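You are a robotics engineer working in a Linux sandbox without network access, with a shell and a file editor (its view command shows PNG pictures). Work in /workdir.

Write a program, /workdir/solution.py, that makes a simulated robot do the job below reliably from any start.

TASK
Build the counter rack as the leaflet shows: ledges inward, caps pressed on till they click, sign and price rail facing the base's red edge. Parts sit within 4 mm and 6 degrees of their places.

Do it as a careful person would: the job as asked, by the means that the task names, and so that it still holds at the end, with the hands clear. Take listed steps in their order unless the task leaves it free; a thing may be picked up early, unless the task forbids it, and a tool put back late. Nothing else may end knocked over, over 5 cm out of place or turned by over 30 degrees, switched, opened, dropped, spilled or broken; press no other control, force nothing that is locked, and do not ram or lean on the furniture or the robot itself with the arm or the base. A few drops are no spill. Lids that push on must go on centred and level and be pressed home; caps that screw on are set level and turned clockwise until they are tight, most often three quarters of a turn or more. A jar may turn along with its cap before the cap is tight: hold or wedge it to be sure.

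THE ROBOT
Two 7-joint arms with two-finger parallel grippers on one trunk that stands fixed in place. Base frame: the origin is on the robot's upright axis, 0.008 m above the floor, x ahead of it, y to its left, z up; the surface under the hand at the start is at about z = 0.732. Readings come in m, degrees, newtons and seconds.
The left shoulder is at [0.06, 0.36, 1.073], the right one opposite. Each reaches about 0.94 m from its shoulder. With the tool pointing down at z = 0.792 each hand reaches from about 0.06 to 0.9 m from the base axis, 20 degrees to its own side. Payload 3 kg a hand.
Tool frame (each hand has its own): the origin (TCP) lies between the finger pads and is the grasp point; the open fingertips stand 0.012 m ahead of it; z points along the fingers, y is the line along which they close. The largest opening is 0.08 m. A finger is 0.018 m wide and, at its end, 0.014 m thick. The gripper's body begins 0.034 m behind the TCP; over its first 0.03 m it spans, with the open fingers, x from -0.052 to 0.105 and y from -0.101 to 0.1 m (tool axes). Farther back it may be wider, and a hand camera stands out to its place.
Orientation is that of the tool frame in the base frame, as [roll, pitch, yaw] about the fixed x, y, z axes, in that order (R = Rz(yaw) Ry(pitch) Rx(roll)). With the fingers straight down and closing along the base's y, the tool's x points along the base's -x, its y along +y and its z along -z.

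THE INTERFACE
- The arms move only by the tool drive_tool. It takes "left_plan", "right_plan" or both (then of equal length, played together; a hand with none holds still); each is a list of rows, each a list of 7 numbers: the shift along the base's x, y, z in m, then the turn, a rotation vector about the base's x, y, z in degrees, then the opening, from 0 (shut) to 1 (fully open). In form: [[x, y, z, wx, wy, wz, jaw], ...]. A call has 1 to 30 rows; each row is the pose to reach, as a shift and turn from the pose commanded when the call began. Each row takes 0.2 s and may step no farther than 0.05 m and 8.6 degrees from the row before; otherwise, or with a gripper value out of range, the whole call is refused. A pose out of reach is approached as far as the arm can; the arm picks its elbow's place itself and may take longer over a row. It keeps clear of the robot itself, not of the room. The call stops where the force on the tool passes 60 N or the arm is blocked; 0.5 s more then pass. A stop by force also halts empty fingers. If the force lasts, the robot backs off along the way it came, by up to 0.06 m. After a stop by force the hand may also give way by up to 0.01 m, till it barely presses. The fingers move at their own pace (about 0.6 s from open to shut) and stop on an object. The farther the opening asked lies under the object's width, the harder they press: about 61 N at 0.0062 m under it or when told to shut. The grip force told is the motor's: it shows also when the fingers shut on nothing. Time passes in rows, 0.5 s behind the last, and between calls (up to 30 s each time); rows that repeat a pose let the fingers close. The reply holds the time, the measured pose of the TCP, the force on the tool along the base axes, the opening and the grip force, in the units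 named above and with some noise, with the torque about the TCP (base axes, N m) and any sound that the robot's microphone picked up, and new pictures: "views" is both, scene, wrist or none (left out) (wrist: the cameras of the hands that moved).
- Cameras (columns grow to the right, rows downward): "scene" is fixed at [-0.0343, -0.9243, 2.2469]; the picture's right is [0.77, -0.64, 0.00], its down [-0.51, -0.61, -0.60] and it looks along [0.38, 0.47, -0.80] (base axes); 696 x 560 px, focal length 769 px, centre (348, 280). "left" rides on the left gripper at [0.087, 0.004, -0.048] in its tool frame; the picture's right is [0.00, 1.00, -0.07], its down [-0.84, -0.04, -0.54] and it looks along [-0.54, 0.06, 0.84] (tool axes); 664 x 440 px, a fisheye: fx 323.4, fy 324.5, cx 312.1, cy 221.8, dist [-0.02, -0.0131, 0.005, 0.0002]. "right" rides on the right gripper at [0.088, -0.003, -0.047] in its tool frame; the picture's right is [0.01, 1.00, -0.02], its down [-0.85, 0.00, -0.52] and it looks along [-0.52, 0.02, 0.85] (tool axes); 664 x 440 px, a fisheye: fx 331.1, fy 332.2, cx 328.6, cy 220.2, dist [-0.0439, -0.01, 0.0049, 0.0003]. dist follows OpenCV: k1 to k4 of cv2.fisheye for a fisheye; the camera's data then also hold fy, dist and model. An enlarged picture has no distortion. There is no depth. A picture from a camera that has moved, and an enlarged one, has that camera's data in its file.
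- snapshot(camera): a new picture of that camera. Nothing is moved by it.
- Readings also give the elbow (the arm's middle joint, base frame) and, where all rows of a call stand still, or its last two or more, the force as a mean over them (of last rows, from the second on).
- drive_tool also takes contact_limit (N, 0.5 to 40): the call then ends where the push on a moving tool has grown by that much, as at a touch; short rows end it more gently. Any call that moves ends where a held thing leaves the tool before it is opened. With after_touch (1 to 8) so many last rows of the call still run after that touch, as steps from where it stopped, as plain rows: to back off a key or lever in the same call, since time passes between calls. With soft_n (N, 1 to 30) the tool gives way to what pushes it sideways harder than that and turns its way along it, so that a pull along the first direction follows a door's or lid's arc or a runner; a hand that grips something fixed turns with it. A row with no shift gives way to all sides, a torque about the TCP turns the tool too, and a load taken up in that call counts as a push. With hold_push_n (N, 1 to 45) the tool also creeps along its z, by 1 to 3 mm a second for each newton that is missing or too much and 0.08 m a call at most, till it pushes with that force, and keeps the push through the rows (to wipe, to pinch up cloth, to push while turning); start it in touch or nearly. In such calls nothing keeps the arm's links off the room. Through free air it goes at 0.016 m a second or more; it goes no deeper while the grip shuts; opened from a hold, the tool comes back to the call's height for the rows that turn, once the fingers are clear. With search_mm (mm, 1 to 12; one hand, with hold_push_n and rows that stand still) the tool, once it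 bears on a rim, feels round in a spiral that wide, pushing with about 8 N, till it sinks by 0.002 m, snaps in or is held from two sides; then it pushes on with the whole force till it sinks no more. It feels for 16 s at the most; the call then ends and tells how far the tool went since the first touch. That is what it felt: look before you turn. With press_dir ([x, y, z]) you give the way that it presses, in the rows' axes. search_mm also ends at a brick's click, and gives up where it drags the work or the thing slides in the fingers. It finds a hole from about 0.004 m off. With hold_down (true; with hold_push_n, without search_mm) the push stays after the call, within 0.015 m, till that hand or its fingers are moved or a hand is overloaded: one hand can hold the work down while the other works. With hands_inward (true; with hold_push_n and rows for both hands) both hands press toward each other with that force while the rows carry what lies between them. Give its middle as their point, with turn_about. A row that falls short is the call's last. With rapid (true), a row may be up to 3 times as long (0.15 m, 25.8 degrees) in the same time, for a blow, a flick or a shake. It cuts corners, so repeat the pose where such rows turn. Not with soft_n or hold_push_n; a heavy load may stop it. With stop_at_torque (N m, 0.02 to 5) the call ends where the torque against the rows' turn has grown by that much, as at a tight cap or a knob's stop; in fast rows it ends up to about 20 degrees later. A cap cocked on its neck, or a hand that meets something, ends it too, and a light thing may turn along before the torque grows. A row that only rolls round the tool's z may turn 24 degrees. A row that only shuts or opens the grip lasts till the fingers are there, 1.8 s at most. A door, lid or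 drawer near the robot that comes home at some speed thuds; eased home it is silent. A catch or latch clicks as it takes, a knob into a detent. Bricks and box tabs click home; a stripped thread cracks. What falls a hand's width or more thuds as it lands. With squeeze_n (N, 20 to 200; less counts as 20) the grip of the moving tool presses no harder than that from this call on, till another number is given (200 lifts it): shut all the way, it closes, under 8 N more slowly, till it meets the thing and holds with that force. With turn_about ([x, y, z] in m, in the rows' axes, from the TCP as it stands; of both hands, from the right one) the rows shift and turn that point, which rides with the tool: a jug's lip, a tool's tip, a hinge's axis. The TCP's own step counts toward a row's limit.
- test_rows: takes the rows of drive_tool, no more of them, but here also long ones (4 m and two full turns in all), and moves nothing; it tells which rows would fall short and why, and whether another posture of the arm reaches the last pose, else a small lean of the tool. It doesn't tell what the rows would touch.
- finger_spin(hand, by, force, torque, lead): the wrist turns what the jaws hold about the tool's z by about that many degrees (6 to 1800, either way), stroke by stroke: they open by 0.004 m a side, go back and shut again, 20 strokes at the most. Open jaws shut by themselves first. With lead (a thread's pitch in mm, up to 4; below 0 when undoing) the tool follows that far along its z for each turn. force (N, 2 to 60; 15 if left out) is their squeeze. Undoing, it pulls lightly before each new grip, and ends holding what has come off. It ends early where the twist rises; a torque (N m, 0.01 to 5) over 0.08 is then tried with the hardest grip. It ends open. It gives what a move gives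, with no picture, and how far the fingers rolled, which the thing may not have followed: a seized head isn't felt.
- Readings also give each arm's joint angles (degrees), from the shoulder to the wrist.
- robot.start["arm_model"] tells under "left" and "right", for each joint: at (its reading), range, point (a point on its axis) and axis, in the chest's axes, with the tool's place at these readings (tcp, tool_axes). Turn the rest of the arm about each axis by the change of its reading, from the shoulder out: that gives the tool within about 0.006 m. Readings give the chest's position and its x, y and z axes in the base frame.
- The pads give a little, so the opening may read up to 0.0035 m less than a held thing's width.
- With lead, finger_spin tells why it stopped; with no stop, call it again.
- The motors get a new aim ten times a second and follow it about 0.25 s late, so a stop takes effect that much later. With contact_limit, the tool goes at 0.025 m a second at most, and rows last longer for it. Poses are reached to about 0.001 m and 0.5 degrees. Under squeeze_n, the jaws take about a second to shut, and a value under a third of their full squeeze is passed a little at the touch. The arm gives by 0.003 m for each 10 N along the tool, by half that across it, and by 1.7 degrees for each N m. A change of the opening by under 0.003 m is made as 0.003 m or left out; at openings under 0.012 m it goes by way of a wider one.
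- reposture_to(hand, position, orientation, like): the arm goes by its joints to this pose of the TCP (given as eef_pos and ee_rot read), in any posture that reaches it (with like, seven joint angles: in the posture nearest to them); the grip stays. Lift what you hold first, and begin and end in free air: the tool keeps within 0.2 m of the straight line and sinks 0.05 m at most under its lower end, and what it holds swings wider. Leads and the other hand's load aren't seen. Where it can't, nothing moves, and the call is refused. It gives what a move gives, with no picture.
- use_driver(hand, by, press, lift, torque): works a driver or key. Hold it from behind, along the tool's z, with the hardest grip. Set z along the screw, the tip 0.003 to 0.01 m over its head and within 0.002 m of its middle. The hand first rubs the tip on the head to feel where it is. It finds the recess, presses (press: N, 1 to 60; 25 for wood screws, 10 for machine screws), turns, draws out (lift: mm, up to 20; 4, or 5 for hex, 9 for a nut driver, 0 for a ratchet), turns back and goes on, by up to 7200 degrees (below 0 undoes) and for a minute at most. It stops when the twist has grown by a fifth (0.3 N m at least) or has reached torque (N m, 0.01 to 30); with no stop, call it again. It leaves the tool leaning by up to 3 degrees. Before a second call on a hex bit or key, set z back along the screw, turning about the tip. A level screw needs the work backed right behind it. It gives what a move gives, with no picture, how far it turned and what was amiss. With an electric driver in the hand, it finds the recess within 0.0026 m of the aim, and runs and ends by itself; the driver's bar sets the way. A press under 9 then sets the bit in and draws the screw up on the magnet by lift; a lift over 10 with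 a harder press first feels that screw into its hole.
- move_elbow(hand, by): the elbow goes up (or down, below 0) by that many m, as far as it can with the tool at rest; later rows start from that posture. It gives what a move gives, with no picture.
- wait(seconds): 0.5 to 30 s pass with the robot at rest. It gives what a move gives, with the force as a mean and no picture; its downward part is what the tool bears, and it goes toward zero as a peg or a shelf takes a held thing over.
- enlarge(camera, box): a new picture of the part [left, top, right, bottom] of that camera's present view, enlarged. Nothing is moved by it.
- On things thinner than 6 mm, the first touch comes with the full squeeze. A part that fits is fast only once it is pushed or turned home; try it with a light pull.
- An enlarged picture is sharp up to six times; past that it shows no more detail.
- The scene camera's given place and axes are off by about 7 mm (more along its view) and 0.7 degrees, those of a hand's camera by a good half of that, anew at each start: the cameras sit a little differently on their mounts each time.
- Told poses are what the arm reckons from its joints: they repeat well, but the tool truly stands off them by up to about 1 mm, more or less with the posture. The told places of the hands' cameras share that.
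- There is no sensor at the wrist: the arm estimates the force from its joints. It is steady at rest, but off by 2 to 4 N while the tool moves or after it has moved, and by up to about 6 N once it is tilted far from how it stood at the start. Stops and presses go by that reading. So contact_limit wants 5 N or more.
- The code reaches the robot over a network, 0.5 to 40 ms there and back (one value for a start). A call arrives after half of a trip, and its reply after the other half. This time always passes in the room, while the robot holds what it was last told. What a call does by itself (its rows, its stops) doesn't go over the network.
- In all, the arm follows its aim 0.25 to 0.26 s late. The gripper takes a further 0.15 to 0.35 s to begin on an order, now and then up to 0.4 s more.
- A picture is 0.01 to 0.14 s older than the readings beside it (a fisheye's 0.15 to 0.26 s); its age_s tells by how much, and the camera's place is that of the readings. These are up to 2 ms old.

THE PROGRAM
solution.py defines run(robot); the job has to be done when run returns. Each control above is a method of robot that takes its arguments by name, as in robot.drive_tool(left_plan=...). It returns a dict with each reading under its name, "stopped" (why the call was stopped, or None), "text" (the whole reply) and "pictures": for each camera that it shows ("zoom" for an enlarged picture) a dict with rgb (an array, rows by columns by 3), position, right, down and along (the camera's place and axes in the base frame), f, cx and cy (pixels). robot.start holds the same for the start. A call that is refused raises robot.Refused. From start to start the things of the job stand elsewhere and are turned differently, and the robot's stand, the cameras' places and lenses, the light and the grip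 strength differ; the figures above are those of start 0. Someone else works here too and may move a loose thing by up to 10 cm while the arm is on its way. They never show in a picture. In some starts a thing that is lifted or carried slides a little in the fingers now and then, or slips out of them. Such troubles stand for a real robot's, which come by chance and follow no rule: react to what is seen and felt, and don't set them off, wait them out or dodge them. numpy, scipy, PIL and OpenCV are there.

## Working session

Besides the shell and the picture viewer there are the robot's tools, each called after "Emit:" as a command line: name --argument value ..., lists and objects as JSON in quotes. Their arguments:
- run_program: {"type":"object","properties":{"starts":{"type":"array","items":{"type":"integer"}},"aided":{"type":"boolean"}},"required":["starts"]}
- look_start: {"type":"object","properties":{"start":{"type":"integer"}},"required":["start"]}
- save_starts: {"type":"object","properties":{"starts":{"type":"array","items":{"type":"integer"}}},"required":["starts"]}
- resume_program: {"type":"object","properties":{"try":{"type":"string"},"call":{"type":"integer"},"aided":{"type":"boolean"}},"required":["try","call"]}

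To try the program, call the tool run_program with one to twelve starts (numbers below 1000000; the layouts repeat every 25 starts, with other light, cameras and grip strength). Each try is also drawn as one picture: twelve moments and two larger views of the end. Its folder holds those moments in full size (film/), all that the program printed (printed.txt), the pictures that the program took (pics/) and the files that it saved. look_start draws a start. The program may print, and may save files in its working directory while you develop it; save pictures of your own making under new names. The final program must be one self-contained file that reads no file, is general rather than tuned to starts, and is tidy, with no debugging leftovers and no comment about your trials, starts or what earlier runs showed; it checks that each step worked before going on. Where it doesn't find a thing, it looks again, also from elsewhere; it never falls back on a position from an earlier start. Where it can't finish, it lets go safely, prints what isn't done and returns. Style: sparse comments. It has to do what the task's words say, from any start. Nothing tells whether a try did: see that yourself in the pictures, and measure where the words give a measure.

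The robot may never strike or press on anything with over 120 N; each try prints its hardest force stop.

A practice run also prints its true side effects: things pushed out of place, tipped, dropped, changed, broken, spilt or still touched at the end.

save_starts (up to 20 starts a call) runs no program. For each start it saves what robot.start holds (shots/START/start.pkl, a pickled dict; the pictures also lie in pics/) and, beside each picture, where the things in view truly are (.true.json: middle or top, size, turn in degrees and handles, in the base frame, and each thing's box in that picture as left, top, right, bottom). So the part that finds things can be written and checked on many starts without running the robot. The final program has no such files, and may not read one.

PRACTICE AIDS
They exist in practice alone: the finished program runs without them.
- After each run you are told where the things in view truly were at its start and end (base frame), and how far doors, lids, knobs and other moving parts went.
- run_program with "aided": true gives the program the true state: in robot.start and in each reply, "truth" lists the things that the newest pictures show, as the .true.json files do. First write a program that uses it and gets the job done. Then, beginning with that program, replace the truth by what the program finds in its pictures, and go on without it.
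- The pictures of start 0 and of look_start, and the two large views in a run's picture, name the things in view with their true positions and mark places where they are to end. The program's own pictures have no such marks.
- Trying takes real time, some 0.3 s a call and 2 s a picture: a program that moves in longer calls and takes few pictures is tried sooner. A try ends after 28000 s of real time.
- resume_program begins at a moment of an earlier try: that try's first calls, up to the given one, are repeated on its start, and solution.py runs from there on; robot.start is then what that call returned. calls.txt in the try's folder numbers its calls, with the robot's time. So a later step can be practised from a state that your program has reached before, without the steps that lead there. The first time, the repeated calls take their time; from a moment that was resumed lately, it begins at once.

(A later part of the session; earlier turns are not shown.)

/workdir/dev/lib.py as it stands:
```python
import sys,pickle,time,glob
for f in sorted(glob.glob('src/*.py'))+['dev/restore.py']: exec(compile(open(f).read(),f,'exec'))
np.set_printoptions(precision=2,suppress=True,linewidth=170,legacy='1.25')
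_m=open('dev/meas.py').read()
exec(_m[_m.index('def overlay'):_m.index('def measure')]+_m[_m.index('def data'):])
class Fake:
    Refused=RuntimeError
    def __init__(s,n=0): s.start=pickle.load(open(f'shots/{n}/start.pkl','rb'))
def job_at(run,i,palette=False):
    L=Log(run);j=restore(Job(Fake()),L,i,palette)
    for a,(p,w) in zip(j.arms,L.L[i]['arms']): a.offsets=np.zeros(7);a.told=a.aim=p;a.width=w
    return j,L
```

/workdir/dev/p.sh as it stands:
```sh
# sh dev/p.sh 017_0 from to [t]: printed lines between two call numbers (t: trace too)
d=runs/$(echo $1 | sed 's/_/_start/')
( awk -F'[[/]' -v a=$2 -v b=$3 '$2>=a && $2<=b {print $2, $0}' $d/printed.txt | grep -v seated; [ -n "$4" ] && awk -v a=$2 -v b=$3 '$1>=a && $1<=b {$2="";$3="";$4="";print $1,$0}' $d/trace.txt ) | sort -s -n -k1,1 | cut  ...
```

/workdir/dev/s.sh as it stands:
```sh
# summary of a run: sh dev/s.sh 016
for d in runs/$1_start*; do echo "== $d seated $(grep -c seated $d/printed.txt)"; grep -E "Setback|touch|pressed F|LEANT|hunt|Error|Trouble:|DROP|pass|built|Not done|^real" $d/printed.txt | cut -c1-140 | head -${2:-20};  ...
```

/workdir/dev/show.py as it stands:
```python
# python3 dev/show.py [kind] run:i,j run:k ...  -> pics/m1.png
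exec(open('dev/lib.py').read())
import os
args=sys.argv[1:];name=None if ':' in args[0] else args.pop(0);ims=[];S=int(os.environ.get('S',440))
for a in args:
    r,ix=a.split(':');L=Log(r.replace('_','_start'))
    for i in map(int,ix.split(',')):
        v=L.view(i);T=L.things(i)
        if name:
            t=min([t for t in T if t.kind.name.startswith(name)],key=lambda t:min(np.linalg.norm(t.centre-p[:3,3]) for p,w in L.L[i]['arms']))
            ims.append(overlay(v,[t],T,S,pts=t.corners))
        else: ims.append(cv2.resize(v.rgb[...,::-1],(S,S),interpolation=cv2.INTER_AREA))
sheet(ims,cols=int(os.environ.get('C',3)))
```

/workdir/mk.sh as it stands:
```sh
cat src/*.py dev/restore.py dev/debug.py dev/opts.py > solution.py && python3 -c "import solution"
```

Emit:
run_program --starts '[26,33,36,110,129,157,134]' --aided true

```text
start 26: the program ran to its end; ended at 1575 s after 1107 calls; force stops 0; side effects: none; picture: runs/027_start26/film.png
truly, at the start (base frame, m): shelf board middle [0.671, 0.491, 0.763], turned 7.0 degrees; yellow header sign middle [0.936, 0.374, 0.796], turned 70.0 degrees; green price rail middle [0.89, 0.391, 0.777], turned 70.0 degrees; shelf board middle [0.641, 0.312, 0.763], turned 6.0 degrees; counter rack base middle [0.756, 0.088, 0.767], turned -68.0 degrees; long beam middle [0.624, 0.005, 0.758], turned -85.0 degrees; long beam middle [0.556, 0.02, 0.758], turned -85.0 degrees; short beam middle [0.815, -0.075, 0.758], turned 9.0 degrees; short beam middle [0.805, -0.118, 0.758], turned 2.0 degrees; short beam middle [0.823, -0.171, 0.758], turned 5.0 degrees; long beam middle [0.661, -0.244, 0.758], turned -93.0 degrees; long beam middle [0.606, -0.217, 0.758], turned -77.0 degrees; short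 beam middle [0.83, -0.216, 0.758], turned 23.0 degrees; rack post middle [0.846, -0.262, 0.843], turned 117.0 degrees; rack post middle [0.799, -0.286, 0.843], turned 27.0 degrees; rack post middle [0.881, -0.311, 0.843], turned 27.0 degrees
truly, at the end (base frame, m): shelf board middle [0.665, -0.035, 0.825], turned 112.0 degrees; yellow header sign middle [0.726, -0.01, 0.937], turned -68.0 degrees; green price rail middle [0.602, -0.06, 0.918], turned -68.0 degrees; shelf board middle [0.665, -0.035, 0.913], turned 112.0 degrees; counter rack base middle [0.664, -0.035, 0.767], turned -68.0 degrees; long beam middle [0.723, -0.011, 0.905], turned 112.0 degrees; long beam middle [0.607, -0.058, 0.816], turned -68.0 degrees; short beam middle [0.624, 0.064, 0.905], turned -158.0 degrees; short beam middle [0.625, 0.064, 0.817], turned -158.0 degrees; short beam middle [0.705, -0.134, 0.816], turned 22.0 degrees; long beam middle [0.723, -0.011, 0.816], turned 112.0 degrees; long beam middle [0.607, -0.058, 0.905], turned -68.0 degrees; short beam middle [0.705, -0.133, 0.905], turned 22.0 degrees; rack post middle [0.683, 0.089, 0.843], turned -158.0 degrees; rack post middle [0.565, 0.041, 0.843], turned -68.0 degrees; rack post middle [0.764, -0.11, 0.843], turned 112.0 degrees
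                                                                                                                                                                                                                                                                                                                                                                                                                                                                                                                                                                                                                                                                                                                                                                                                                                                                                                                                                                                                                                                                                                                                                                                                                                                                                                                                                                                                                                                                                                                                                                                                                                                                                                                                                                                                                                                                                                                                                                                                                                                                                                                                                                                                                                                                                                                                                                                                                                                                                                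                                                                         
real 1533 cpu 153 mem 434

start 33: the program ran to its end; ended at 1315 s after 936 calls; force stops 0; side effects: none; picture: runs/027_start33/film.png
truly, at the start (base frame, m): shelf board middle [0.687, 0.369, 0.754], turned 15.0 degrees; yellow header sign middle [0.909, 0.225, 0.786], turned 91.0 degrees; green price rail middle [0.862, 0.224, 0.767], turned 91.0 degrees; shelf board middle [0.659, 0.194, 0.754], turned 0.0 degrees; counter rack base middle [0.782, -0.029, 0.758], turned -95.0 degrees; long beam middle [0.648, -0.058, 0.749], turned -94.0 degrees; long beam middle [0.568, -0.065, 0.749], turned -88.0 degrees; short beam middle [0.747, -0.185, 0.749], turned 0.0 degrees; short beam middle [0.773, -0.245, 0.749], turned 1.0 degrees; short beam middle [0.76, -0.324, 0.749], turned -12.0 degrees; long beam middle [0.623, -0.331, 0.749], turned -100.0 degrees; long beam middle [0.569, -0.344, 0.749], turned -98.0 degrees; short beam middle [0.888, -0.309, 0.749], turned 1.0 degrees; rack post middle [0.815, -0.445, 0.831], turned 71.0 degrees; rack post middle [0.767, -0.428, 0.831], turned -19.0 degrees; rack post middle [0.805, -0.501, 0.831], turned -16.0 degrees
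truly, at the end (base frame, m): shelf board middle [0.66, -0.032, 0.898], turned 85.0 degrees; yellow header sign middle [0.723, -0.037, 0.922], turned -95.0 degrees; green price rail middle [0.595, -0.026, 0.903], turned -95.0 degrees; shelf board middle [0.66, -0.032, 0.813], turned 85.0 degrees; counter rack base middle [0.66, -0.032, 0.758], turned -95.0 degrees; long beam middle [0.72, -0.037, 0.89], turned 85.0 degrees; long beam middle [0.72, -0.037, 0.805], turned 85.0 degrees; short beam middle [0.668, 0.07, 0.89], turned 175.0 degrees; short beam middle [0.651, -0.134, 0.806], turned -5.0 degrees; short beam middle [0.668, 0.07, 0.806], turned 175.0 degrees; long beam middle [0.6, -0.026, 0.805], turned -95.0 degrees; long beam middle [0.6, -0.027, 0.89], turned -95.0 degrees; short beam middle [0.651, -0.134, 0.89], turned -5.0 degrees; rack post middle [0.608, 0.076, 0.831], turned -95.0 degrees; rack post middle [0.59, -0.13, 0.831], turned -5.0 degrees; rack post middle [0.712, -0.14, 0.831], turned 85.0 degrees
                                                                                                                                                                                                                                                                                                                                                                                                                                                                                                                                                                                                                                                                                                                                                                                                                                                                                                                                                                                                                                                                                                                                                                                                                                                                                                                                                                                                           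                                                                                                                                                                                                                                                                                                                                                                                                                                                                                                                                                                                                                                                                                                                                                                                                                                                                                                                                                                                                                                                                                                                                                              
real 1281 cpu 125 mem 468

start 36: the program ran to its end; ended at 1900 s after 1229 calls; force stops 0; side effects: none; picture: runs/027_start36/film.png
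truly, at the start (base frame, m): shelf board middle [0.718, 0.4, 0.765], turned -42.0 degrees; yellow header sign middle [0.931, 0.236, 0.799], turned 108.0 degrees; green price rail middle [0.883, 0.22, 0.779], turned 108.0 degrees; shelf board middle [0.672, 0.209, 0.765], turned -8.0 degrees; counter rack base middle [0.767, -0.049, 0.769], turned -87.0 degrees; long beam middle [0.612, -0.114, 0.76], turned -103.0 degrees; long beam middle [0.574, 0.006, 0.76], turned -85.0 degrees; short beam middle [0.783, -0.226, 0.76], turned 10.0 degrees; short beam middle [0.772, -0.287, 0.76], turned -11.0 degrees; short beam middle [0.767, -0.331, 0.76], turned 3.0 degrees; long beam middle [0.587, -0.369, 0.76], turned -95.0 degrees; long beam middle [0.534, -0.336, 0.76], turned -101.0 degrees; short beam middle [0.791, -0.368, 0.76], turned 2.0 degrees; rack post middle [0.845, -0.427, 0.847], turned 106.0 degrees; rack post middle [0.793, -0.442, 0.847], turned 16.0 degrees; rack post middle [0.872, -0.483, 0.847], turned 16.0 degrees
truly, at the end (base frame, m): shelf board middle [0.655, -0.046, 0.92], turned -86.0 degrees; yellow header sign middle [0.723, -0.041, 0.945], turned -86.0 degrees; green price rail middle [0.585, -0.051, 0.925], turned -86.0 degrees; shelf board middle [0.655, -0.046, 0.829], turned -86.0 degrees; counter rack base middle [0.654, -0.046, 0.769], turned -86.0 degrees; long beam middle [0.59, -0.05, 0.911], turned -86.0 degrees; long beam middle [0.719, -0.041, 0.82], turned 94.0 degrees; short beam middle [0.648, 0.065, 0.82], turned -176.0 degrees; short beam middle [0.647, 0.064, 0.911], turned -176.0 degrees; short beam middle [0.662, -0.156, 0.82], turned 4.0 degrees; long beam middle [0.59, -0.05, 0.82], turned -86.0 degrees;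 long beam middle [0.719, -0.042, 0.911], turned 94.0 degrees; short beam middle [0.662, -0.155, 0.911], turned 4.0 degrees; rack post middle [0.713, 0.07, 0.847], turned -176.0 degrees; rack post middle [0.597, -0.161, 0.847], turned 4.0 degrees; rack post middle [0.728, -0.152, 0.847], turned 94.0 degrees
                                                                                                                                                                                                                                                                                                                                                                                                                                                                                                                                                                                                                                                                                                                                                                                                                                                                                                                                                                                                                                                                                                                                                                                                                                                                                                                                                                                                                                                                                                                                                                                                                                                                                                                                                                                                                                                                                                                                                                                                                                                                                                                                                                           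                                                                                                                                                                                                                                                                                                                                                                                              
real 2014 cpu 435 mem 407

start 110: the program ran to its end; ended at 1425 s after 992 calls; force stops 0; side effects: none; picture: runs/027_start110/film.png
truly, at the start (base frame, m): shelf board middle [0.735, 0.407, 0.754], turned -20.0 degrees; yellow header sign middle [0.942, 0.259, 0.786], turned -122.0 degrees; green price rail middle [0.901, 0.284, 0.767], turned -122.0 degrees; shelf board middle [0.701, 0.227, 0.754], turned -1.0 degrees; counter rack base middle [0.755, -0.037, 0.757], turned -83.0 degrees; long beam middle [0.612, -0.01, 0.748], turned -91.0 degrees; long beam middle [0.569, -0.046, 0.748], turned -92.0 degrees; short beam middle [0.805, -0.194, 0.748], turned 2.0 degrees; short beam middle [0.797, -0.227, 0.748], turned 2.0 degrees; short beam middle [0.779, -0.281, 0.748], turned 15.0 degrees; long beam middle [0.64, -0.281, 0.748], turned -100.0 degrees; long beam middle [0.564, -0.337, 0.748], turned -89.0 degrees; short beam middle [0.837, -0.318, 0.748], turned 5.0 degrees; rack post middle [0.816, -0.386, 0.832], turned 90.0 degrees; rack post middle [0.764, -0.386, 0.832], turned 0.0 degrees; rack post middle [0.826, -0.444, 0.832], turned 0.0 degrees
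truly, at the end (base frame, m): shelf board middle [0.649, -0.015, 0.901], turned -83.0 degrees; yellow header sign middle [0.714, -0.007, 0.925], turned -83.0 degrees; green price rail middle [0.584, -0.025, 0.906], turned -83.0 degrees; shelf board middle [0.65, -0.015, 0.814], turned -83.0 degrees; counter rack base middle [0.649, -0.015, 0.757], turned -83.0 degrees; long beam middle [0.589, -0.023, 0.893], turned -83.0 degrees; long beam middle [0.588, -0.023, 0.806], turned -83.0 degrees; short beam middle [0.663, -0.119, 0.806], turned 7.0 degrees; short beam middle [0.664, -0.119, 0.893], turned 7.0 degrees; short beam middle [0.636, 0.089, 0.806], turned -173.0 degrees; long beam middle [0.711, -0.007, 0.893], turned 97.0 degrees; long beam middle [0.711, -0.008, 0.806], turned 97.0 degrees; short beam middle [0.636, 0.089, 0.893], turned -173.0 degrees; rack post middle [0.698, 0.098, 0.832], turned -173.0 degrees; rack post middle [0.726, -0.112, 0.832], turned 97.0 degrees; rack post middle [0.601, -0.128, 0.832], turned 7.0 degrees
                                                                                                                                                                                                                                                                                                                                                                                                                                                                                                                                                                                                                                                                                                                                                                                                                                                                                                                                                                                                                                                                                                                                                                                                                                                                                                                                                                                        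                                                                                                                                                                                                                                                                                                                                                                                                                                                                                                                                                                                                                                                                                                                                                                                                                                                                                                                                                                                                                                                                                                                                                                                 
real 1340 cpu 113 mem 431

start 129: the program ran to its end; ended at 1614 s after 1113 calls; force stops 0; side effects: none; picture: runs/027_start129/film.png
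truly, at the start (base frame, m): shelf board middle [0.655, 0.434, 0.754], turned -3.0 degrees; yellow header sign middle [0.865, 0.342, 0.788], turned -91.0 degrees; green price rail middle [0.814, 0.343, 0.768], turned -91.0 degrees; shelf board middle [0.658, 0.274, 0.754], turned 6.0 degrees; counter rack base middle [0.761, 0.046, 0.757], turned -85.0 degrees; long beam middle [0.627, 0.077, 0.748], turned -81.0 degrees; long beam middle [0.565, 0.087, 0.748], turned -80.0 degrees; short beam middle [0.79, -0.135, 0.748], turned -4.0 degrees; short beam middle [0.819, -0.173, 0.748], turned 2.0 degrees; short beam middle [0.81, -0.21, 0.748], turned 2.0 degrees; long beam middle [0.644, -0.293, 0.748], turned -90.0 degrees; long beam middle [0.582, -0.295, 0.748], turned -99.0 degrees; short beam middle [0.848, -0.253, 0.748], turned 4.0 degrees; rack post middle [0.89, -0.324, 0.836], turned 92.0 degrees; rack post middle [0.835, -0.326, 0.836], turned 2.0 degrees; rack post middle [0.903, -0.384, 0.836], turned 2.0 degrees
truly, at the end (base frame, m): shelf board middle [0.641, 0.004, 0.908], turned -83.0 degrees; yellow header sign middle [0.709, 0.012, 0.934], turned -83.0 degrees; green price rail middle [0.572, -0.005, 0.913], turned -83.0 degrees; shelf board middle [0.641, 0.004, 0.817], turned 97.0 degrees; counter rack base middle [0.641, 0.004, 0.757], turned -83.0 degrees; long beam middle [0.706, 0.011, 0.9], turned 97.0 degrees; long beam middle [0.577, -0.004, 0.9], turned -83.0 degrees; short beam middle [0.655, -0.106, 0.809], turned 7.0 degrees; short beam middle [0.629, 0.114, 0.809], turned -173.0 degrees; short beam middle [0.629, 0.114, 0.9], turned -173.0 degrees; long beam middle [0.577, -0.003, 0.809], turned -83.0 degrees; long beam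 middle [0.706, 0.011, 0.809], turned 97.0 degrees; short beam middle [0.654, -0.105, 0.9], turned 7.0 degrees; rack post middle [0.693, 0.122, 0.836], turned -173.0 degrees; rack post middle [0.589, -0.114, 0.836], turned 7.0 degrees; rack post middle [0.72, -0.099, 0.836], turned 97.0 degrees
                                                                                                                                                                                                                                                                                                                                                                                                                                                                                                                                                                                                                                                                                                                                                                                                                                                                                                                                                                                                                                                                                                                                                                                                                                                                                                                                                                                                                                                                                                                                                                                                                                                                                                                                                                                                                                                                                                                                                                                                                                                                                                                                                                                        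                                                                                                                                                                                                                                                                                                                                                                                 
real 1617 cpu 162 mem 414

start 157: the program ran to its end; ended at 1474 s after 1040 calls; force stops 0; side effects: none; picture: runs/027_start157/film.png
truly, at the start (base frame, m): shelf board middle [0.694, 0.421, 0.761], turned -24.0 degrees; yellow header sign middle [0.916, 0.283, 0.793], turned -83.0 degrees; green price rail middle [0.868, 0.277, 0.774], turned -83.0 degrees; shelf board middle [0.678, 0.199, 0.761], turned 3.0 degrees; counter rack base middle [0.785, -0.031, 0.764], turned -82.0 degrees; long beam middle [0.614, 0.006, 0.755], turned -92.0 degrees; long beam middle [0.568, -0.047, 0.755], turned -91.0 degrees; short beam middle [0.796, -0.203, 0.755], turned 17.0 degrees; short beam middle [0.794, -0.253, 0.755], turned 2.0 degrees; short beam middle [0.782, -0.295, 0.755], turned -1.0 degrees; long beam middle [0.643, -0.311, 0.755], turned -80.0 degrees; long beam middle [0.579, -0.281, 0.755], turned -92.0 degrees; short beam middle [0.821, -0.359, 0.755], turned 2.0 degrees; rack post middle [0.79, -0.413, 0.839], turned 125.0 degrees; rack post middle [0.747, -0.443, 0.839], turned 35.0 degrees; rack post middle [0.832, -0.455, 0.839], turned 30.0 degrees
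truly, at the end (base frame, m): shelf board middle [0.659, -0.026, 0.821], turned -82.0 degrees; yellow header sign middle [0.725, -0.017, 0.932], turned -82.0 degrees; green price rail middle [0.594, -0.034, 0.913], turned -82.0 degrees; shelf board middle [0.66, -0.025, 0.908], turned 98.0 degrees; counter rack base middle [0.659, -0.026, 0.764], turned -82.0 degrees; long beam middle [0.599, -0.034, 0.813], turned -82.0 degrees; long beam middle [0.721, -0.017, 0.813], turned 98.0 degrees; short beam middle [0.674, -0.13, 0.9], turned 8.0 degrees; short beam middle [0.646, 0.079, 0.813], turned -172.0 degrees; short beam middle [0.674, -0.13, 0.813], turned 8.0 degrees; long beam middle [0.721, -0.016, 0.9], turned 98.0 degrees; long beam middle [0.599, -0.034, 0.9], turned -82.0 degrees; short beam middle [0.646, 0.079, 0.9], turned -172.0 degrees; rack post middle [0.612, -0.139, 0.839], turned 8.0 degrees; rack post middle [0.708, 0.088, 0.839], turned -172.0 degrees; rack post middle [0.736, -0.122, 0.839], turned 98.0 degrees
                                                                                                                                                                                                                                                                                                                                                                                                                                                                                                                                                                                                                                                                                                                                                                                                                                                                                                                                                                                                                                                                                                                                                                                                                                                                                                                                                                                                   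                                                                                                                                                                                                                                                                                                                                                                                                                                                                                                                                                                                                                                                                                                                                                                                                                                                                                                                                                                                                                                                                                                                                                                      
real 1355 cpu 120 mem 454

start 134: the program ran to its end; ended at 1646 s after 1136 calls; force stops 0; side effects: none; picture: runs/027_start134/film.png
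truly, at the start (base frame, m): shelf board middle [0.677, 0.39, 0.757], turned 4.0 degrees; yellow header sign middle [0.914, 0.326, 0.791], turned -89.0 degrees; green price rail middle [0.863, 0.326, 0.771], turned 91.0 degrees; shelf board middle [0.693, 0.226, 0.757], turned -3.0 degrees; counter rack base middle [0.753, -0.01, 0.761], turned -90.0 degrees; long beam middle [0.614, -0.018, 0.752], turned -99.0 degrees; long beam middle [0.571, -0.031, 0.752], turned -95.0 degrees; short beam middle [0.806, -0.183, 0.752], turned -4.0 degrees; short beam middle [0.799, -0.232, 0.752], turned -5.0 degrees; short beam middle [0.818, -0.283, 0.752], turned 0.0 degrees; long beam middle [0.658, -0.333, 0.752], turned -87.0 degrees; long beam middle [0.603, -0.248, 0.752], turned -107.0 degrees; short beam middle [0.824, -0.326, 0.752], turned -8.0 degrees; rack post middle [0.819, -0.387, 0.84], turned 127.0 degrees; rack post middle [0.775, -0.42, 0.84], turned 37.0 degrees; rack post middle [0.864, -0.429, 0.84], turned 37.0 degrees
truly, at the end (base frame, m): shelf board middle [0.649, -0.009, 0.913], turned 90.0 degrees; yellow header sign middle [0.718, -0.009, 0.938], turned -90.0 degrees; green price rail middle [0.579, -0.01, 0.918], turned -90.0 degrees; shelf board middle [0.65, -0.008, 0.821], turned -90.0 degrees; counter rack base middle [0.649, -0.009, 0.761], turned -90.0 degrees; long beam middle [0.715, -0.009, 0.904], turned 90.0 degrees; long beam middle [0.715, -0.009, 0.812], turned 90.0 degrees; short beam middle [0.65, 0.102, 0.813], turned -180.0 degrees; short beam middle [0.65, -0.12, 0.813], turned 0.0 degrees; short beam middle [0.65, -0.12, 0.904], turned 0.0 degrees; long beam middle [0.584, -0.009, 0.812], turned -90.0 degrees;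 long beam middle [0.584, -0.009, 0.904], turned -90.0 degrees; short beam middle [0.649, 0.102, 0.904], turned 180.0 degrees; rack post middle [0.716, -0.121, 0.84], turned 90.0 degrees; rack post middle [0.583, -0.121, 0.84], turned 0.0 degrees; rack post middle [0.716, 0.103, 0.84], turned -180.0 degrees
                                                                                                                                                                                                                                                                                                                                                                                                                                                                                                                                                                                                                                                                                                                                                                                                                                                                                                                                                                                                                                                                                                                                                                                                                                                                                                                                                                                                                                                                                                                                                                                                                                                                                                                                                                                                                                                                                                                                                                                                                                                                                                                                                                           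                                                                                                                                                                                                                                                                                                                                                                                              
real 1578 cpu 168 mem 452
```

```bash
cd /workdir; sh dev/s.sh 027 30; grep -h "seated sign" runs/027_*/printed.txt | cut -c1-120
```

```text
== runs/027_start110 seated 43
[886/184] Setback: a price rail stands otherwise than it seemed
[992/203] The rack is built.
real 1340 cpu 113 mem 431
== runs/027_start129 seated 50
[392/79] Setback: the rack has moved
[520/110] Setback: a long beam stands otherwise than it seemed
[708/149] Setback: a long beam is not where it was
[724/153]    hunt long beam 0.98 0.52 [ 0.64 -0.42  0.75] 1 low -0.1
[733/156]    hunt long beam 0.87 0.62 [ 0.64 -0.42  0.75] 0 low -0.4
[1113/227] The rack is built.
real 1617 cpu 162 mem 414
== runs/027_start134 seated 45
[817/166] Setback: a cap slipped out of the fingers
[835/170]    hunt cap 0.91 0.15 [ 0.72 -0.17  0.75] 2 low -0.3
[847/173]    hunt cap 0.91 0.40 [ 0.72 -0.17  0.75] 1 low -0.3
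[932/189]    hunt cap 0.98 0.23 [ 0.7  -0.22  0.75] 1 low -0.7
[946/192]    hunt cap 0.96 0.41 [ 0.7  -0.22  0.75] 1 low -0.5
[1029/207] Setback: a price rail is not where it was
[1045/211]    hunt price rail 0.91 0.37 [0.88 0.33 0.77] 2 low 18.3
[1054/214]    hunt price rail 0.90 0.51 [0.88 0.33 0.77] 1 low 18.3
[1136/229] The rack is built.
real 1578 cpu 168 mem 452
== runs/027_start157 seated 50
[775/160]    touch 1 0 [ 0.1 -1.1  1.2] [0.81 0.59 6.  ]
[894/184] Setback: a price rail stands otherwise than it seemed
[923/189] Setback: a price rail stands otherwise than it seemed
[1040/208] The rack is built.
real 1355 cpu 120 mem 454
== runs/027_start26 seated 39
[991/196] Setback: a price rail stands otherwise than it seemed
[1107/215] The rack is built.
real 1533 cpu 153 mem 434
== runs/027_start33 seated 40
[298/65]    touch 1 0 [-1.4  0.6  1.2] [1.38 8.3  0.64]
[834/178] Setback: a price rail stands otherwise than it seemed
[936/197] The rack is built.
real 1281 cpu 125 mem 468
== runs/027_start36 seated 47
[181/38] Setback: a base is not where it was
[205/42]    hunt base 0.88 0.34 [ 0.81 -0.04  0.76] 0 low -0.0
[215/45]    hunt base 0.86 0.42 [ 0.81 -0.04  0.76] 0 low -0.1
[391/80] Setback: a short beam slipped out of the fingers
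[410/84]    hunt short beam 0.94 0.17 [ 0.71 -0.55  0.75] 91 low -0.7
[419/87]    hunt short beam 0.84 0.40 [ 0.71 -0.55  0.75] 90 low -0.5
[445/92] Setback: the fingers missed a short beam
[460/96]    hunt short beam 0.90 0.45 [ 0.71 -0.55  0.75] 92 low 0.3
[471/99]    hunt short beam 0.83 0.54 [ 0.71 -0.55  0.75] 91 low -0.5
[497/105] pass [0.64 0.24 1.08] [-0.21  0.7  -0.69] [ 0.2  -0.61 -0.76] [-38.63   0.    31.03]
[1123/229] Setback: a price rail stands otherwise than it seemed
[1229/248] The rack is built.
real 2014 cpu 435 mem 407
[881/183]    seated sign 0.92 [ 0.13  0.92 -0.19] [ 1.98 -0.03  0.17] True tilt 5.5
[905/188]    seated sign 0.95 [0.54 0.14 0.32] [ 2.   -0.02  0.14] True tilt 5.5
[959/199]    seated sign 0.97 [0.34 0.44 0.48] [ 4.65 -0.01 -0.01] True tilt 8.2
[989/203]    seated sign 0.94 [0.33 0.43 0.36] [0.58 0.05 0.06] True tilt 4.1
[1063/216]    seated sign 0.79 [-0.05  0.68 -0.33] [ 0.42 -0.05 -0.01] True tilt 3.9
[1108/227]    seated sign 0.92 [ 0.27 -0.07  0.3 ] [ 0.29 -0.09 -0.1 ] True tilt 3.8
[1021/206]    seated sign 0.88 [ 0.13 -0.29  1.01] [ 0.18  0.01 -0.13] True tilt 3.7
[1075/218]    seated sign 0.91 [-0.66  0.14  0.21] [0.27 0.03 0.  ] True tilt 3.8
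[1133/229]    seated sign 0.92 [-0.18  0.28  0.25] [ 0.14 -0.03  0.04] True tilt 3.6
[889/183]    seated sign 0.82 [0.19 0.95 0.02] [ 4.4  -0.13 -0.12] True tilt 7.9
[915/188]    seated sign 0.94 [0.55 0.96 0.49] [ 4.26 -0.01  0.01] True tilt 7.8
[945/193]    seated sign 0.91 [0.08 0.62 0.41] [ 4.3  -0.    0.02] True tilt 7.8
[1003/204]    seated sign 0.93 [0.43 0.95 0.54] [ 4.33 -0.03  0.04] True tilt 7.8
[1035/208]    seated sign 0.93 [-0.03  0.37  0.25] [0.14 0.06 0.02] True tilt 3.6
[985/195]    seated sign 0.87 [-0.12  0.32  0.05] [4.28 0.03 0.07] True tilt 7.8
[1011/200]    seated sign 0.9 [-0.25  0.53  0.76] [4.49 0.07 0.03] True tilt 8.0
[1070/211]    seated sign 0.89 [-0.17  0.55  0.57] [4.5  0.16 0.04] True tilt 8.0
[1104/215]    seated sign 0.84 [-0.37  0.37  0.24] [0.32 0.24 0.11] True tilt 3.8
[829/177]    seated sign 0.93 [ 0.07  0.77 -0.42] [ 2.64 -0.21 -0.02] True tilt 6.1
[854/182]    seated sign 0.95 [0.09 0.98 0.53] [2.59 0.06 0.01] True tilt 6.1
[911/193]    seated sign 0.9 [0.08 0.99 0.41] [3.43 0.   0.02] True tilt 6.9
[933/197]    seated sign 0.93 [-0.15  0.39  0.17] [ 0.36  0.01 -0.  ] True tilt 3.9
[1117/228]    seated sign 0.84 [0.34 0.75 0.55] [ 4.59  0.03 -0.12] True tilt 8.1
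[1144/233]    seated sign 0.88 [0.1  0.58 0.17] [ 4.6  -0.01  0.02] True tilt 8.1
[1202/244]    seated sign 0.92 [0.38 0.56 0.32] [ 4.62 -0.02  0.02] True tilt 8.1
[1225/248]    seated sign 0.92 [-0.03  0.27  0.29] [ 0.32  0.   -0.03] True tilt 3.8
```

View /workdir/runs/027_start134/film.png

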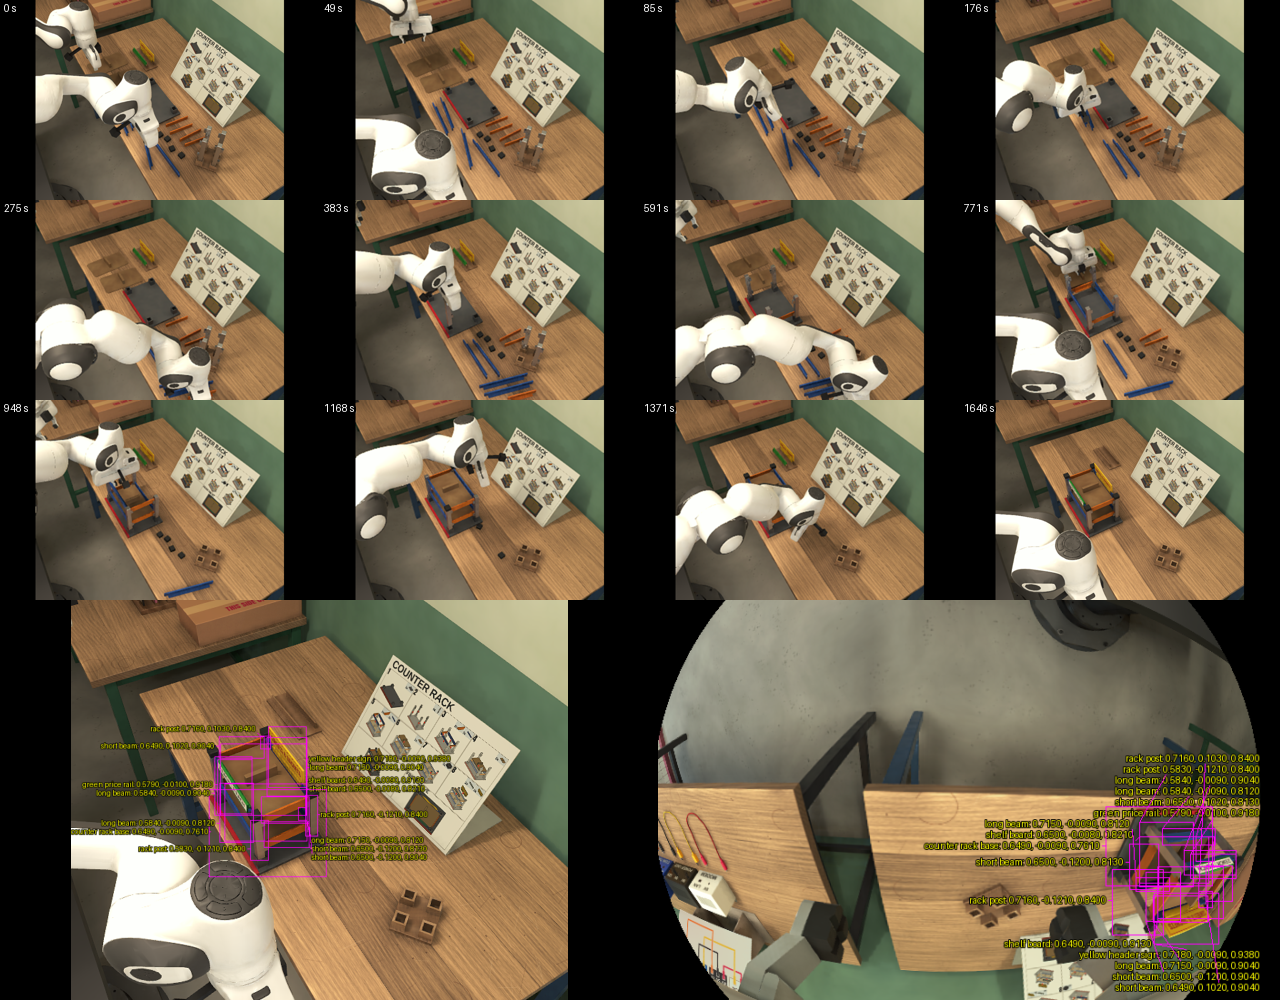

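```bash
cd /workdir && cp -r src data/src_bak4; for d in runs/027_*; do echo $d; grep -E "take sign|take price|(confirm|jogged).*(price|sign)|jogged" $d/printed.txt | tail -9 | cut -c1-130; done; sh dev/p.sh 027_129 360 420
```

```text
runs/027_start110
[493/103]    jogged 0.75 0.78 [ 0.14 -0.29]
[843/176] take sign left [0.94 0.26 0.78] 0 [54.09 -2.85 67.24] [ 0.    0.41 -0.91]
[851/177]    confirm sign 0.96 [0.15 0.64] 0.08
[881/183] take price rail left [0.9  0.28 0.77] 0 [ 1.17 -5.12 28.84] [-0.17  0.28 -0.95]
[886/184]    jogged 0.46 0.95 [ 17.87 -11.39]
[886/184]    confirm price rail 0.95 [ 17.87 -11.39] 0.3
[905/188] take price rail left [0.92 0.27 0.77] 0 [68.8  -4.64 31.37] [-0.17  0.21 -0.96]
[913/189]    confirm price rail 0.97 [0.26 0.26] 0.19
runs/027_start129
[79/22]    jogged 0.78 0.79 [-0.26  0.06]
[79/22]    jogged 0.79 0.79 [-0. -0.]
[520/110]    jogged 0.52 0.82 [-14.13   4.48]
[708/149]    jogged 0.61 0.68 [11.12  0.16]
[1027/209] take sign left [0.86 0.34 0.79] 0 [-14.17  -0.97  70.7 ] [ 0.    0.14 -0.99]
[1036/210]    confirm sign 0.93 [0.18 0.03] 0.0
[1063/216] take price rail left [0.81 0.34 0.77] 0 [ 0.   -3.83 30.26] [ 0.    0.07 -1.  ]
[1069/217]    jogged 0.55 0.9 [4.25 0.01]
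[1069/217]    confirm price rail 0.9 [4.25 0.01] 0.18
runs/027_start134
[946/192]    jogged 0.72 0.73 [-5.14 -3.45]
[946/192]    confirm price rail 0.72 [0.93 0.07] 0.23
[983/199] take sign left [0.91 0.33 0.79] 0 [-14.27  -2.39  70.79] [ 0.    0.34 -0.94]
[993/200]    confirm sign 0.93 [-0.09 -0.53] 0.17
[1021/206] take price rail left [0.86 0.33 0.77] 0 [ 0.   -2.39 32.92] [ 0.   -0.14 -0.99]
[1029/207]    jogged 0.49 0.63 [ -2.13 -19.92]
[1029/207]    confirm price rail 0.49 [-2.9  -0.13] 0.26
[1075/218] take price rail left [0.88 0.33 0.77] 1 [ 0.   -1.91 32.84] [ 0.   -0.21 -0.98]
[1084/219]    confirm price rail 0.97 [0.06 0.33] 0.01
runs/027_start157
[860/177]    confirm sign 0.9 [-0.39  0.15] 0.15
[889/183] take price rail left [0.87 0.28 0.77] 0 [ 0.   -4.64 29.05] [ 0.    0.21 -0.98]
[894/184]    jogged 0.53 0.94 [15.63 13.58]
[894/184]    confirm price rail 0.94 [15.63 13.58] 3.82
[915/188] take price rail left [0.88 0.29 0.77] 0 [-54.07  -4.16  29.14] [ 0.    0.14 -0.99]
[923/189]    jogged 0.75 0.89 [  2.41 -13.19]
[923/189]    confirm price rail 0.89 [  2.41 -13.19] 0.11
[945/193] take price rail left [0.89 0.28 0.77] 0 [-40.55  -4.16  29.14] [ 0.    0.14 -0.99]
[955/194]    confirm price rail 0.87 [ 0.08 -0.09] 0.03
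runs/027_start26
[79/22]    jogged 0.74 0.74 [ 0. -0.]
[273/48]    jogged 0.8 0.8 [-0.36  0.08]
[946/188] take sign left [0.94 0.37 0.79] 0 [-70.78   1.93  67.95] [ 0.33 -0.28 -0.9 ]
[955/189]    confirm sign 0.92 [-0.04  0.  ] 0.16
[985/195] take price rail left [0.89 0.39 0.78] 0 [-68.48  -2.25  31.88] [ 0.   -0.14 -0.99]
[991/196]    jogged 0.45 0.94 [20.46 -3.01]
[991/196]    confirm price rail 0.94 [20.46 -3.01] 5.23
[1011/200] take price rail left [0.91 0.39 0.78] 0 [-54.78  -1.77  31.79] [ 0.   -0.21 -0.98]
[1020/201]    confirm price rail 0.96 [-0.05  0.38] 0.11
runs/027_start33
[432/97]    jogged 0.71 0.71 [ 0.25 -1.01]
[607/136]    jogged 0.75 0.77 [ 0.5  -0.52]
[791/170] take sign left [0.91 0.22 0.78] 0 [ 0.    2.39 65.83] [ 0.   -0.34 -0.94]
[799/171]    confirm sign 0.94 [-0.18 -0.45] 0.06
[829/177] take price rail left [0.86 0.22 0.77] 0 [ 0.   -2.13 30.91] [ 0.   -0.14 -0.99]
[834/178]    jogged 0.53 0.9 [16.46  1.12]
[834/178]    confirm price rail 0.9 [16.46  1.12] 0.01
[854/182] take price rail left [0.88 0.23 0.77] 0 [ 0.   -1.65 30.83] [ 0.   -0.21 -0.98]
[863/183]    confirm price rail 0.96 [0.21 0.03] 0.02
runs/027_start36
[1067/219]    confirm sign 0.93 [-0.3   0.95] 0.26
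[1083/221]    confirm sign 0.89 [ 1.37 -0.74] 0.73
[1083/221] take sign left [0.75 0.29 0.78] 0 [-14.16   0.    63.62] [ 0.  0. -1.]
[1090/222]    confirm sign 0.91 [-0.03 -0.19] 0.04
[1117/228] take price rail left [0.88 0.22 0.78] 0 [71.99 -3.34 32.68] [-0.17  0.   -0.98]
[1123/229]    jogged 0.46 0.97 [14.15  2.24]
[1123/229]    confirm price rail 0.97 [14.15  2.24] 3.5
[1144/233] take price rail left [0.9  0.22 0.78] 0 [44.85 -2.85 32.34] [-0.34 -0.07 -0.94]
[1153/234]    confirm price rail 0.91 [ 0.26 -0.29] 0.02
[361/72]    costs [[6.6, 8.3], [6.6, 99.0], [4.6, 4.9], [6.6, 7.5]]
[361/72] take short beam right [ 0.71 -0.51  0.75] 0 [43.6   0.   30.64] [ 0.42 -0.   -0.91]
[366/73]    confirm short beam 0.97 [ 0.37 -0.04] 0.03
[371/73]    width 4.1 5.1
[372/73] mount lower right beam right
[379/75]    track 0.79 0.85 [-0.19  0.31] 0.07 0.02
[379/75]    grip 0.91 [0.95 0.83] [-1.29 -0.14 -0.44] [ 0.22 -0.02 -0.  ]
[383/75]    leg 0 [0.34 0.35 0.35] [0.04 0.06 0.25] [-1.1  0.3  0.1]
[386/77]    track 0.97 0.85 [ 0.22 -0.29] 0.02 0.01
[386/77]    grip 0.94 [0.96 0.85] [-0.26  0.44 -0.19] [-0.06 -0.15 -0.06]
[388/77]    leg 1 [0.25 0.05 0.65] [-0.03  0.21  0.16] [-0.6  0.7 -0.2]
[391/79]    track 0.26 0.55 [-0.38 -1.42] 0.71 0.53
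[392/79] Setback: the rack has moved
[406/83]    rack 0.72 [-1.94  5.56] 0.58
[406/83] mount lower right beam right
[413/85]    track 0.80 0.88 [0.06 0.06] 0.05 0.03
[413/85]    grip 0.95 [0.96 0.89] [ 0.32 -0.25  0.32] [-0.07  0.13  0.19]
[419/85]    leg 0 [ 0.19 -0.5  -0.18] [-0.2  -0.12  0.19] [-0.5  0.1  0.2]
```

```bash
cd /workdir && export OMP_NUM_THREADS=1; W=150 sh dev/p.sh 027_129 383 440 t | grep -v "out of reach" | head -70;  S=400 C=4 python3 dev/show.py 027_129:75,76,77,78
```

```text
[383/75]    leg 0 [0.34 0.35 0.35] [0.04 0.06 0.25] [-1.1  0.3  0.1]
383    right [0.7021, -0.1465, 0.8513] [-1.1, 0.3, 0.1] 0.0041
384    right [0.7021, -0.1466, 0.8512] [-1.0, 0.2, 0.2] 0.0041
[386/77]    track 0.97 0.85 [ 0.22 -0.29] 0.02 0.01
[386/77]    grip 0.94 [0.96 0.85] [-0.26  0.44 -0.19] [-0.06 -0.15 -0.06]
387    right [0.7021, -0.1466, 0.8512] [-1.0, 0.3, 0.2] 0.0041
[388/77]    leg 1 [0.25 0.05 0.65] [-0.03  0.21  0.16] [-0.6  0.7 -0.2]
388    right [0.6996, -0.1117, 0.8514] [-0.6, 0.7, -0.2] 0.0041
389    right [0.6995, -0.1118, 0.8512] [-0.6, 0.9, -0.2] 0.0041
[391/79]    track 0.26 0.55 [-0.38 -1.42] 0.71 0.53
[392/79] Setback: the rack has moved
392    right [0.7017, -0.147, 0.9779] [0.0, -0.1, -1.1] 0.0041
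393    left [0.3972, 0.4029, 1.1278] [0.4, -1.2, 0.6] 0.0799
394    left [0.3795, 0.55, 1.1004] [-0.9, -2.5, 1.1] 0.0799
395    right [0.6663, 0.0162, 1.0499] [0.2, 0.7, 0.1] 0.0041
396    right [0.6665, 0.016, 1.0505] [-0.1, 0.6, 0.8] 0.0041
398    right [0.6466, -0.0827, 1.0369] [-1.3, 0.4, -1.2] 0.0041
399    right [0.6466, -0.0828, 1.0368] [-1.1, 0.4, -1.1] 0.0041
401    right [0.6149, -0.0106, 1.0503] [-1.9, -0.5, -0.5] 0.0041
402    right [0.6146, -0.0105, 1.0502] [-1.7, -0.5, -0.7] 0.0041
404    right [0.5265, -0.0629, 1.0088] [-0.8, -0.8, -0.6] 0.0041
405    right [0.5267, -0.0629, 1.0091] [-0.8, -0.7, -0.3] 0.0041
[406/83]    rack 0.72 [-1.94  5.56] 0.58
[406/83] mount lower right beam right
407    right [0.6148, -0.1022, 0.9934] [-0.6, 0.3, 0.3] 0.0041
408    right [0.7036, -0.1409, 0.9783] [0.2, -0.2, 0.2] 0.0041
409    left [0.3963, 0.4042, 1.128] [0.9, 1.8, 1.2] 0.0799
410    left [0.4134, 0.2592, 1.1554] [0.9, 0.6, -0.5] 0.0799
411    left [0.4134, 0.2594, 1.1554] [1.0, 0.7, -0.3] 0.0799
[413/85]    track 0.80 0.88 [0.06 0.06] 0.05 0.03
[413/85]    grip 0.95 [0.96 0.89] [ 0.32 -0.25  0.32] [-0.07  0.13  0.19]
414    right [0.7029, -0.1419, 0.9783] [-0.9, -0.6, -1.0] 0.0041
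415    right [0.7034, -0.1412, 0.9783] [0.2, -0.4, -0.7] 0.0041
416    right [0.7034, -0.1411, 0.9785] [0.3, -0.5, -0.8] 0.0041
417    right [0.7028, -0.1418, 0.9786] [-0.2, -0.3, 0.2] 0.0041
418    right [0.7032, -0.1416, 0.8589] [-0.7, -0.2, -0.1] 0.0041
[419/85]    leg 0 [ 0.19 -0.5  -0.18] [-0.2  -0.12  0.19] [-0.5  0.1  0.2]
419    right [0.7032, -0.1418, 0.851] [-0.5, 0.1, 0.2] 0.0041
420    right [0.7032, -0.1419, 0.8513] [-0.6, 0.0, 0.2] 0.0041
[422/87]    track 0.95 0.86 [ 0.14 -0.24] 0.07 0.02
[422/87]    grip 0.94 [0.94 0.88] [0.07 0.13 0.03] [-0.05 -0.18 -0.02]
423    right [0.7032, -0.1418, 0.8512] [-0.5, 0.0, 0.2] 0.0041
424    right [0.7031, -0.142, 0.8512] [-0.6, -0.1, 0.3] 0.0041
425    right [0.7035, -0.1417, 0.8512] [-0.4, -0.4, 0.5] 0.0041
426    right [0.7036, -0.1409, 0.8509] [-0.7, -0.3, -0.1] 0.0041
[427/87]    leg 1 [ 0.18 -0.64 -0.23] [-0.25  0.06  0.11] [ 0.5 -0.5  0. ]
427    right [0.6996, -0.1072, 0.8508] [0.5, -0.5, 0.0] 0.0041
428    right [0.699, -0.1064, 0.8511] [0.7, 0.3, -0.2] 0.0041
[430/89]    track 0.84 0.85 [-0.27  0.37] 0.05 0.06
431    right [0.6989, -0.1064, 0.851] [0.7, 0.4, -0.2] 0.0041
[432/89]    leg 2 [-0.05 -0.05 -0.26] [-0.25  0.06  0.19] [-0.8  0.  -1. ]
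432    right [0.6989, -0.1062, 0.8383] [-0.8, 0.0, -1.0] 0.0041
433    right [0.6989, -0.1062, 0.8384] [-1.3, 0.5, -0.3] 0.0133
434    right [0.7025, -0.1408, 0.9775] [-0.2, -0.1, 0.1] 0.0133
435    right [0.7025, -0.1407, 0.9774] [-0.3, -0.2, 0.1] 0.0133
[437/91]    costs [[99.0], [4.7], [7.5]]
[437/91] take short beam right [ 0.73 -0.31  0.75] 0 [-43.06   0.    28.33] [-0.5   0.   -0.87]
438    right [0.7013, -0.1914, 0.92] [-0.4, -0.5, -0.2] 0.0133
439    right [0.6985, -0.2417, 0.8622] [-0.4, -0.2, 0.1] 0.0133
```

View /workdir/pics/m1.png

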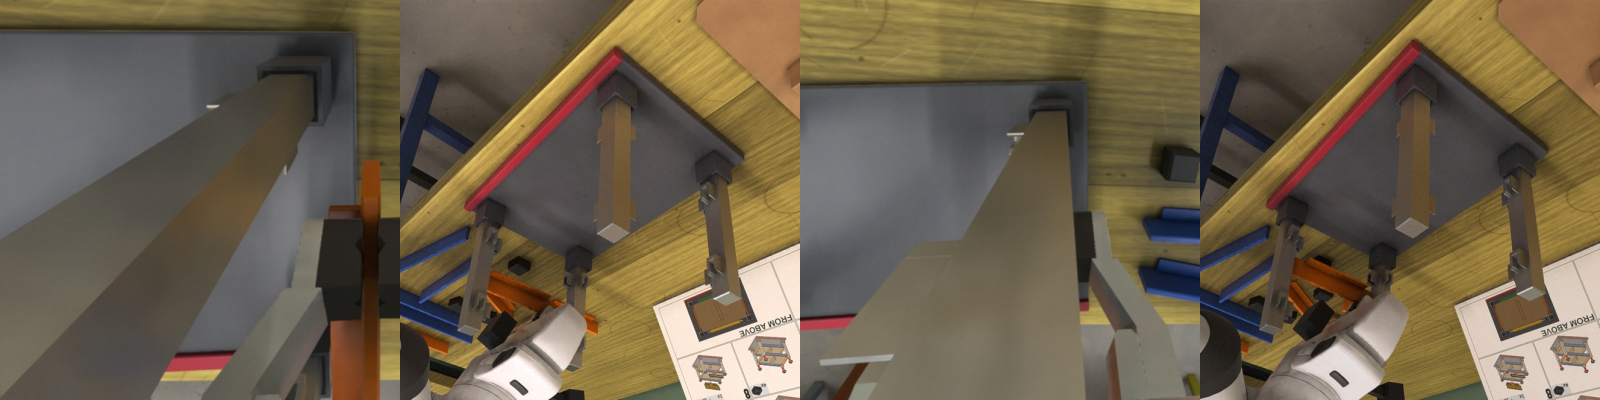

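```bash
cd /workdir && echo "DROPS={'post':.12,'long beam':.12,'short beam':.12,'board':.25,'cap':.12,'sign':.35,'price rail':.35}" > dev/opts.py && sh mk.sh
```

```text
(no output)
```

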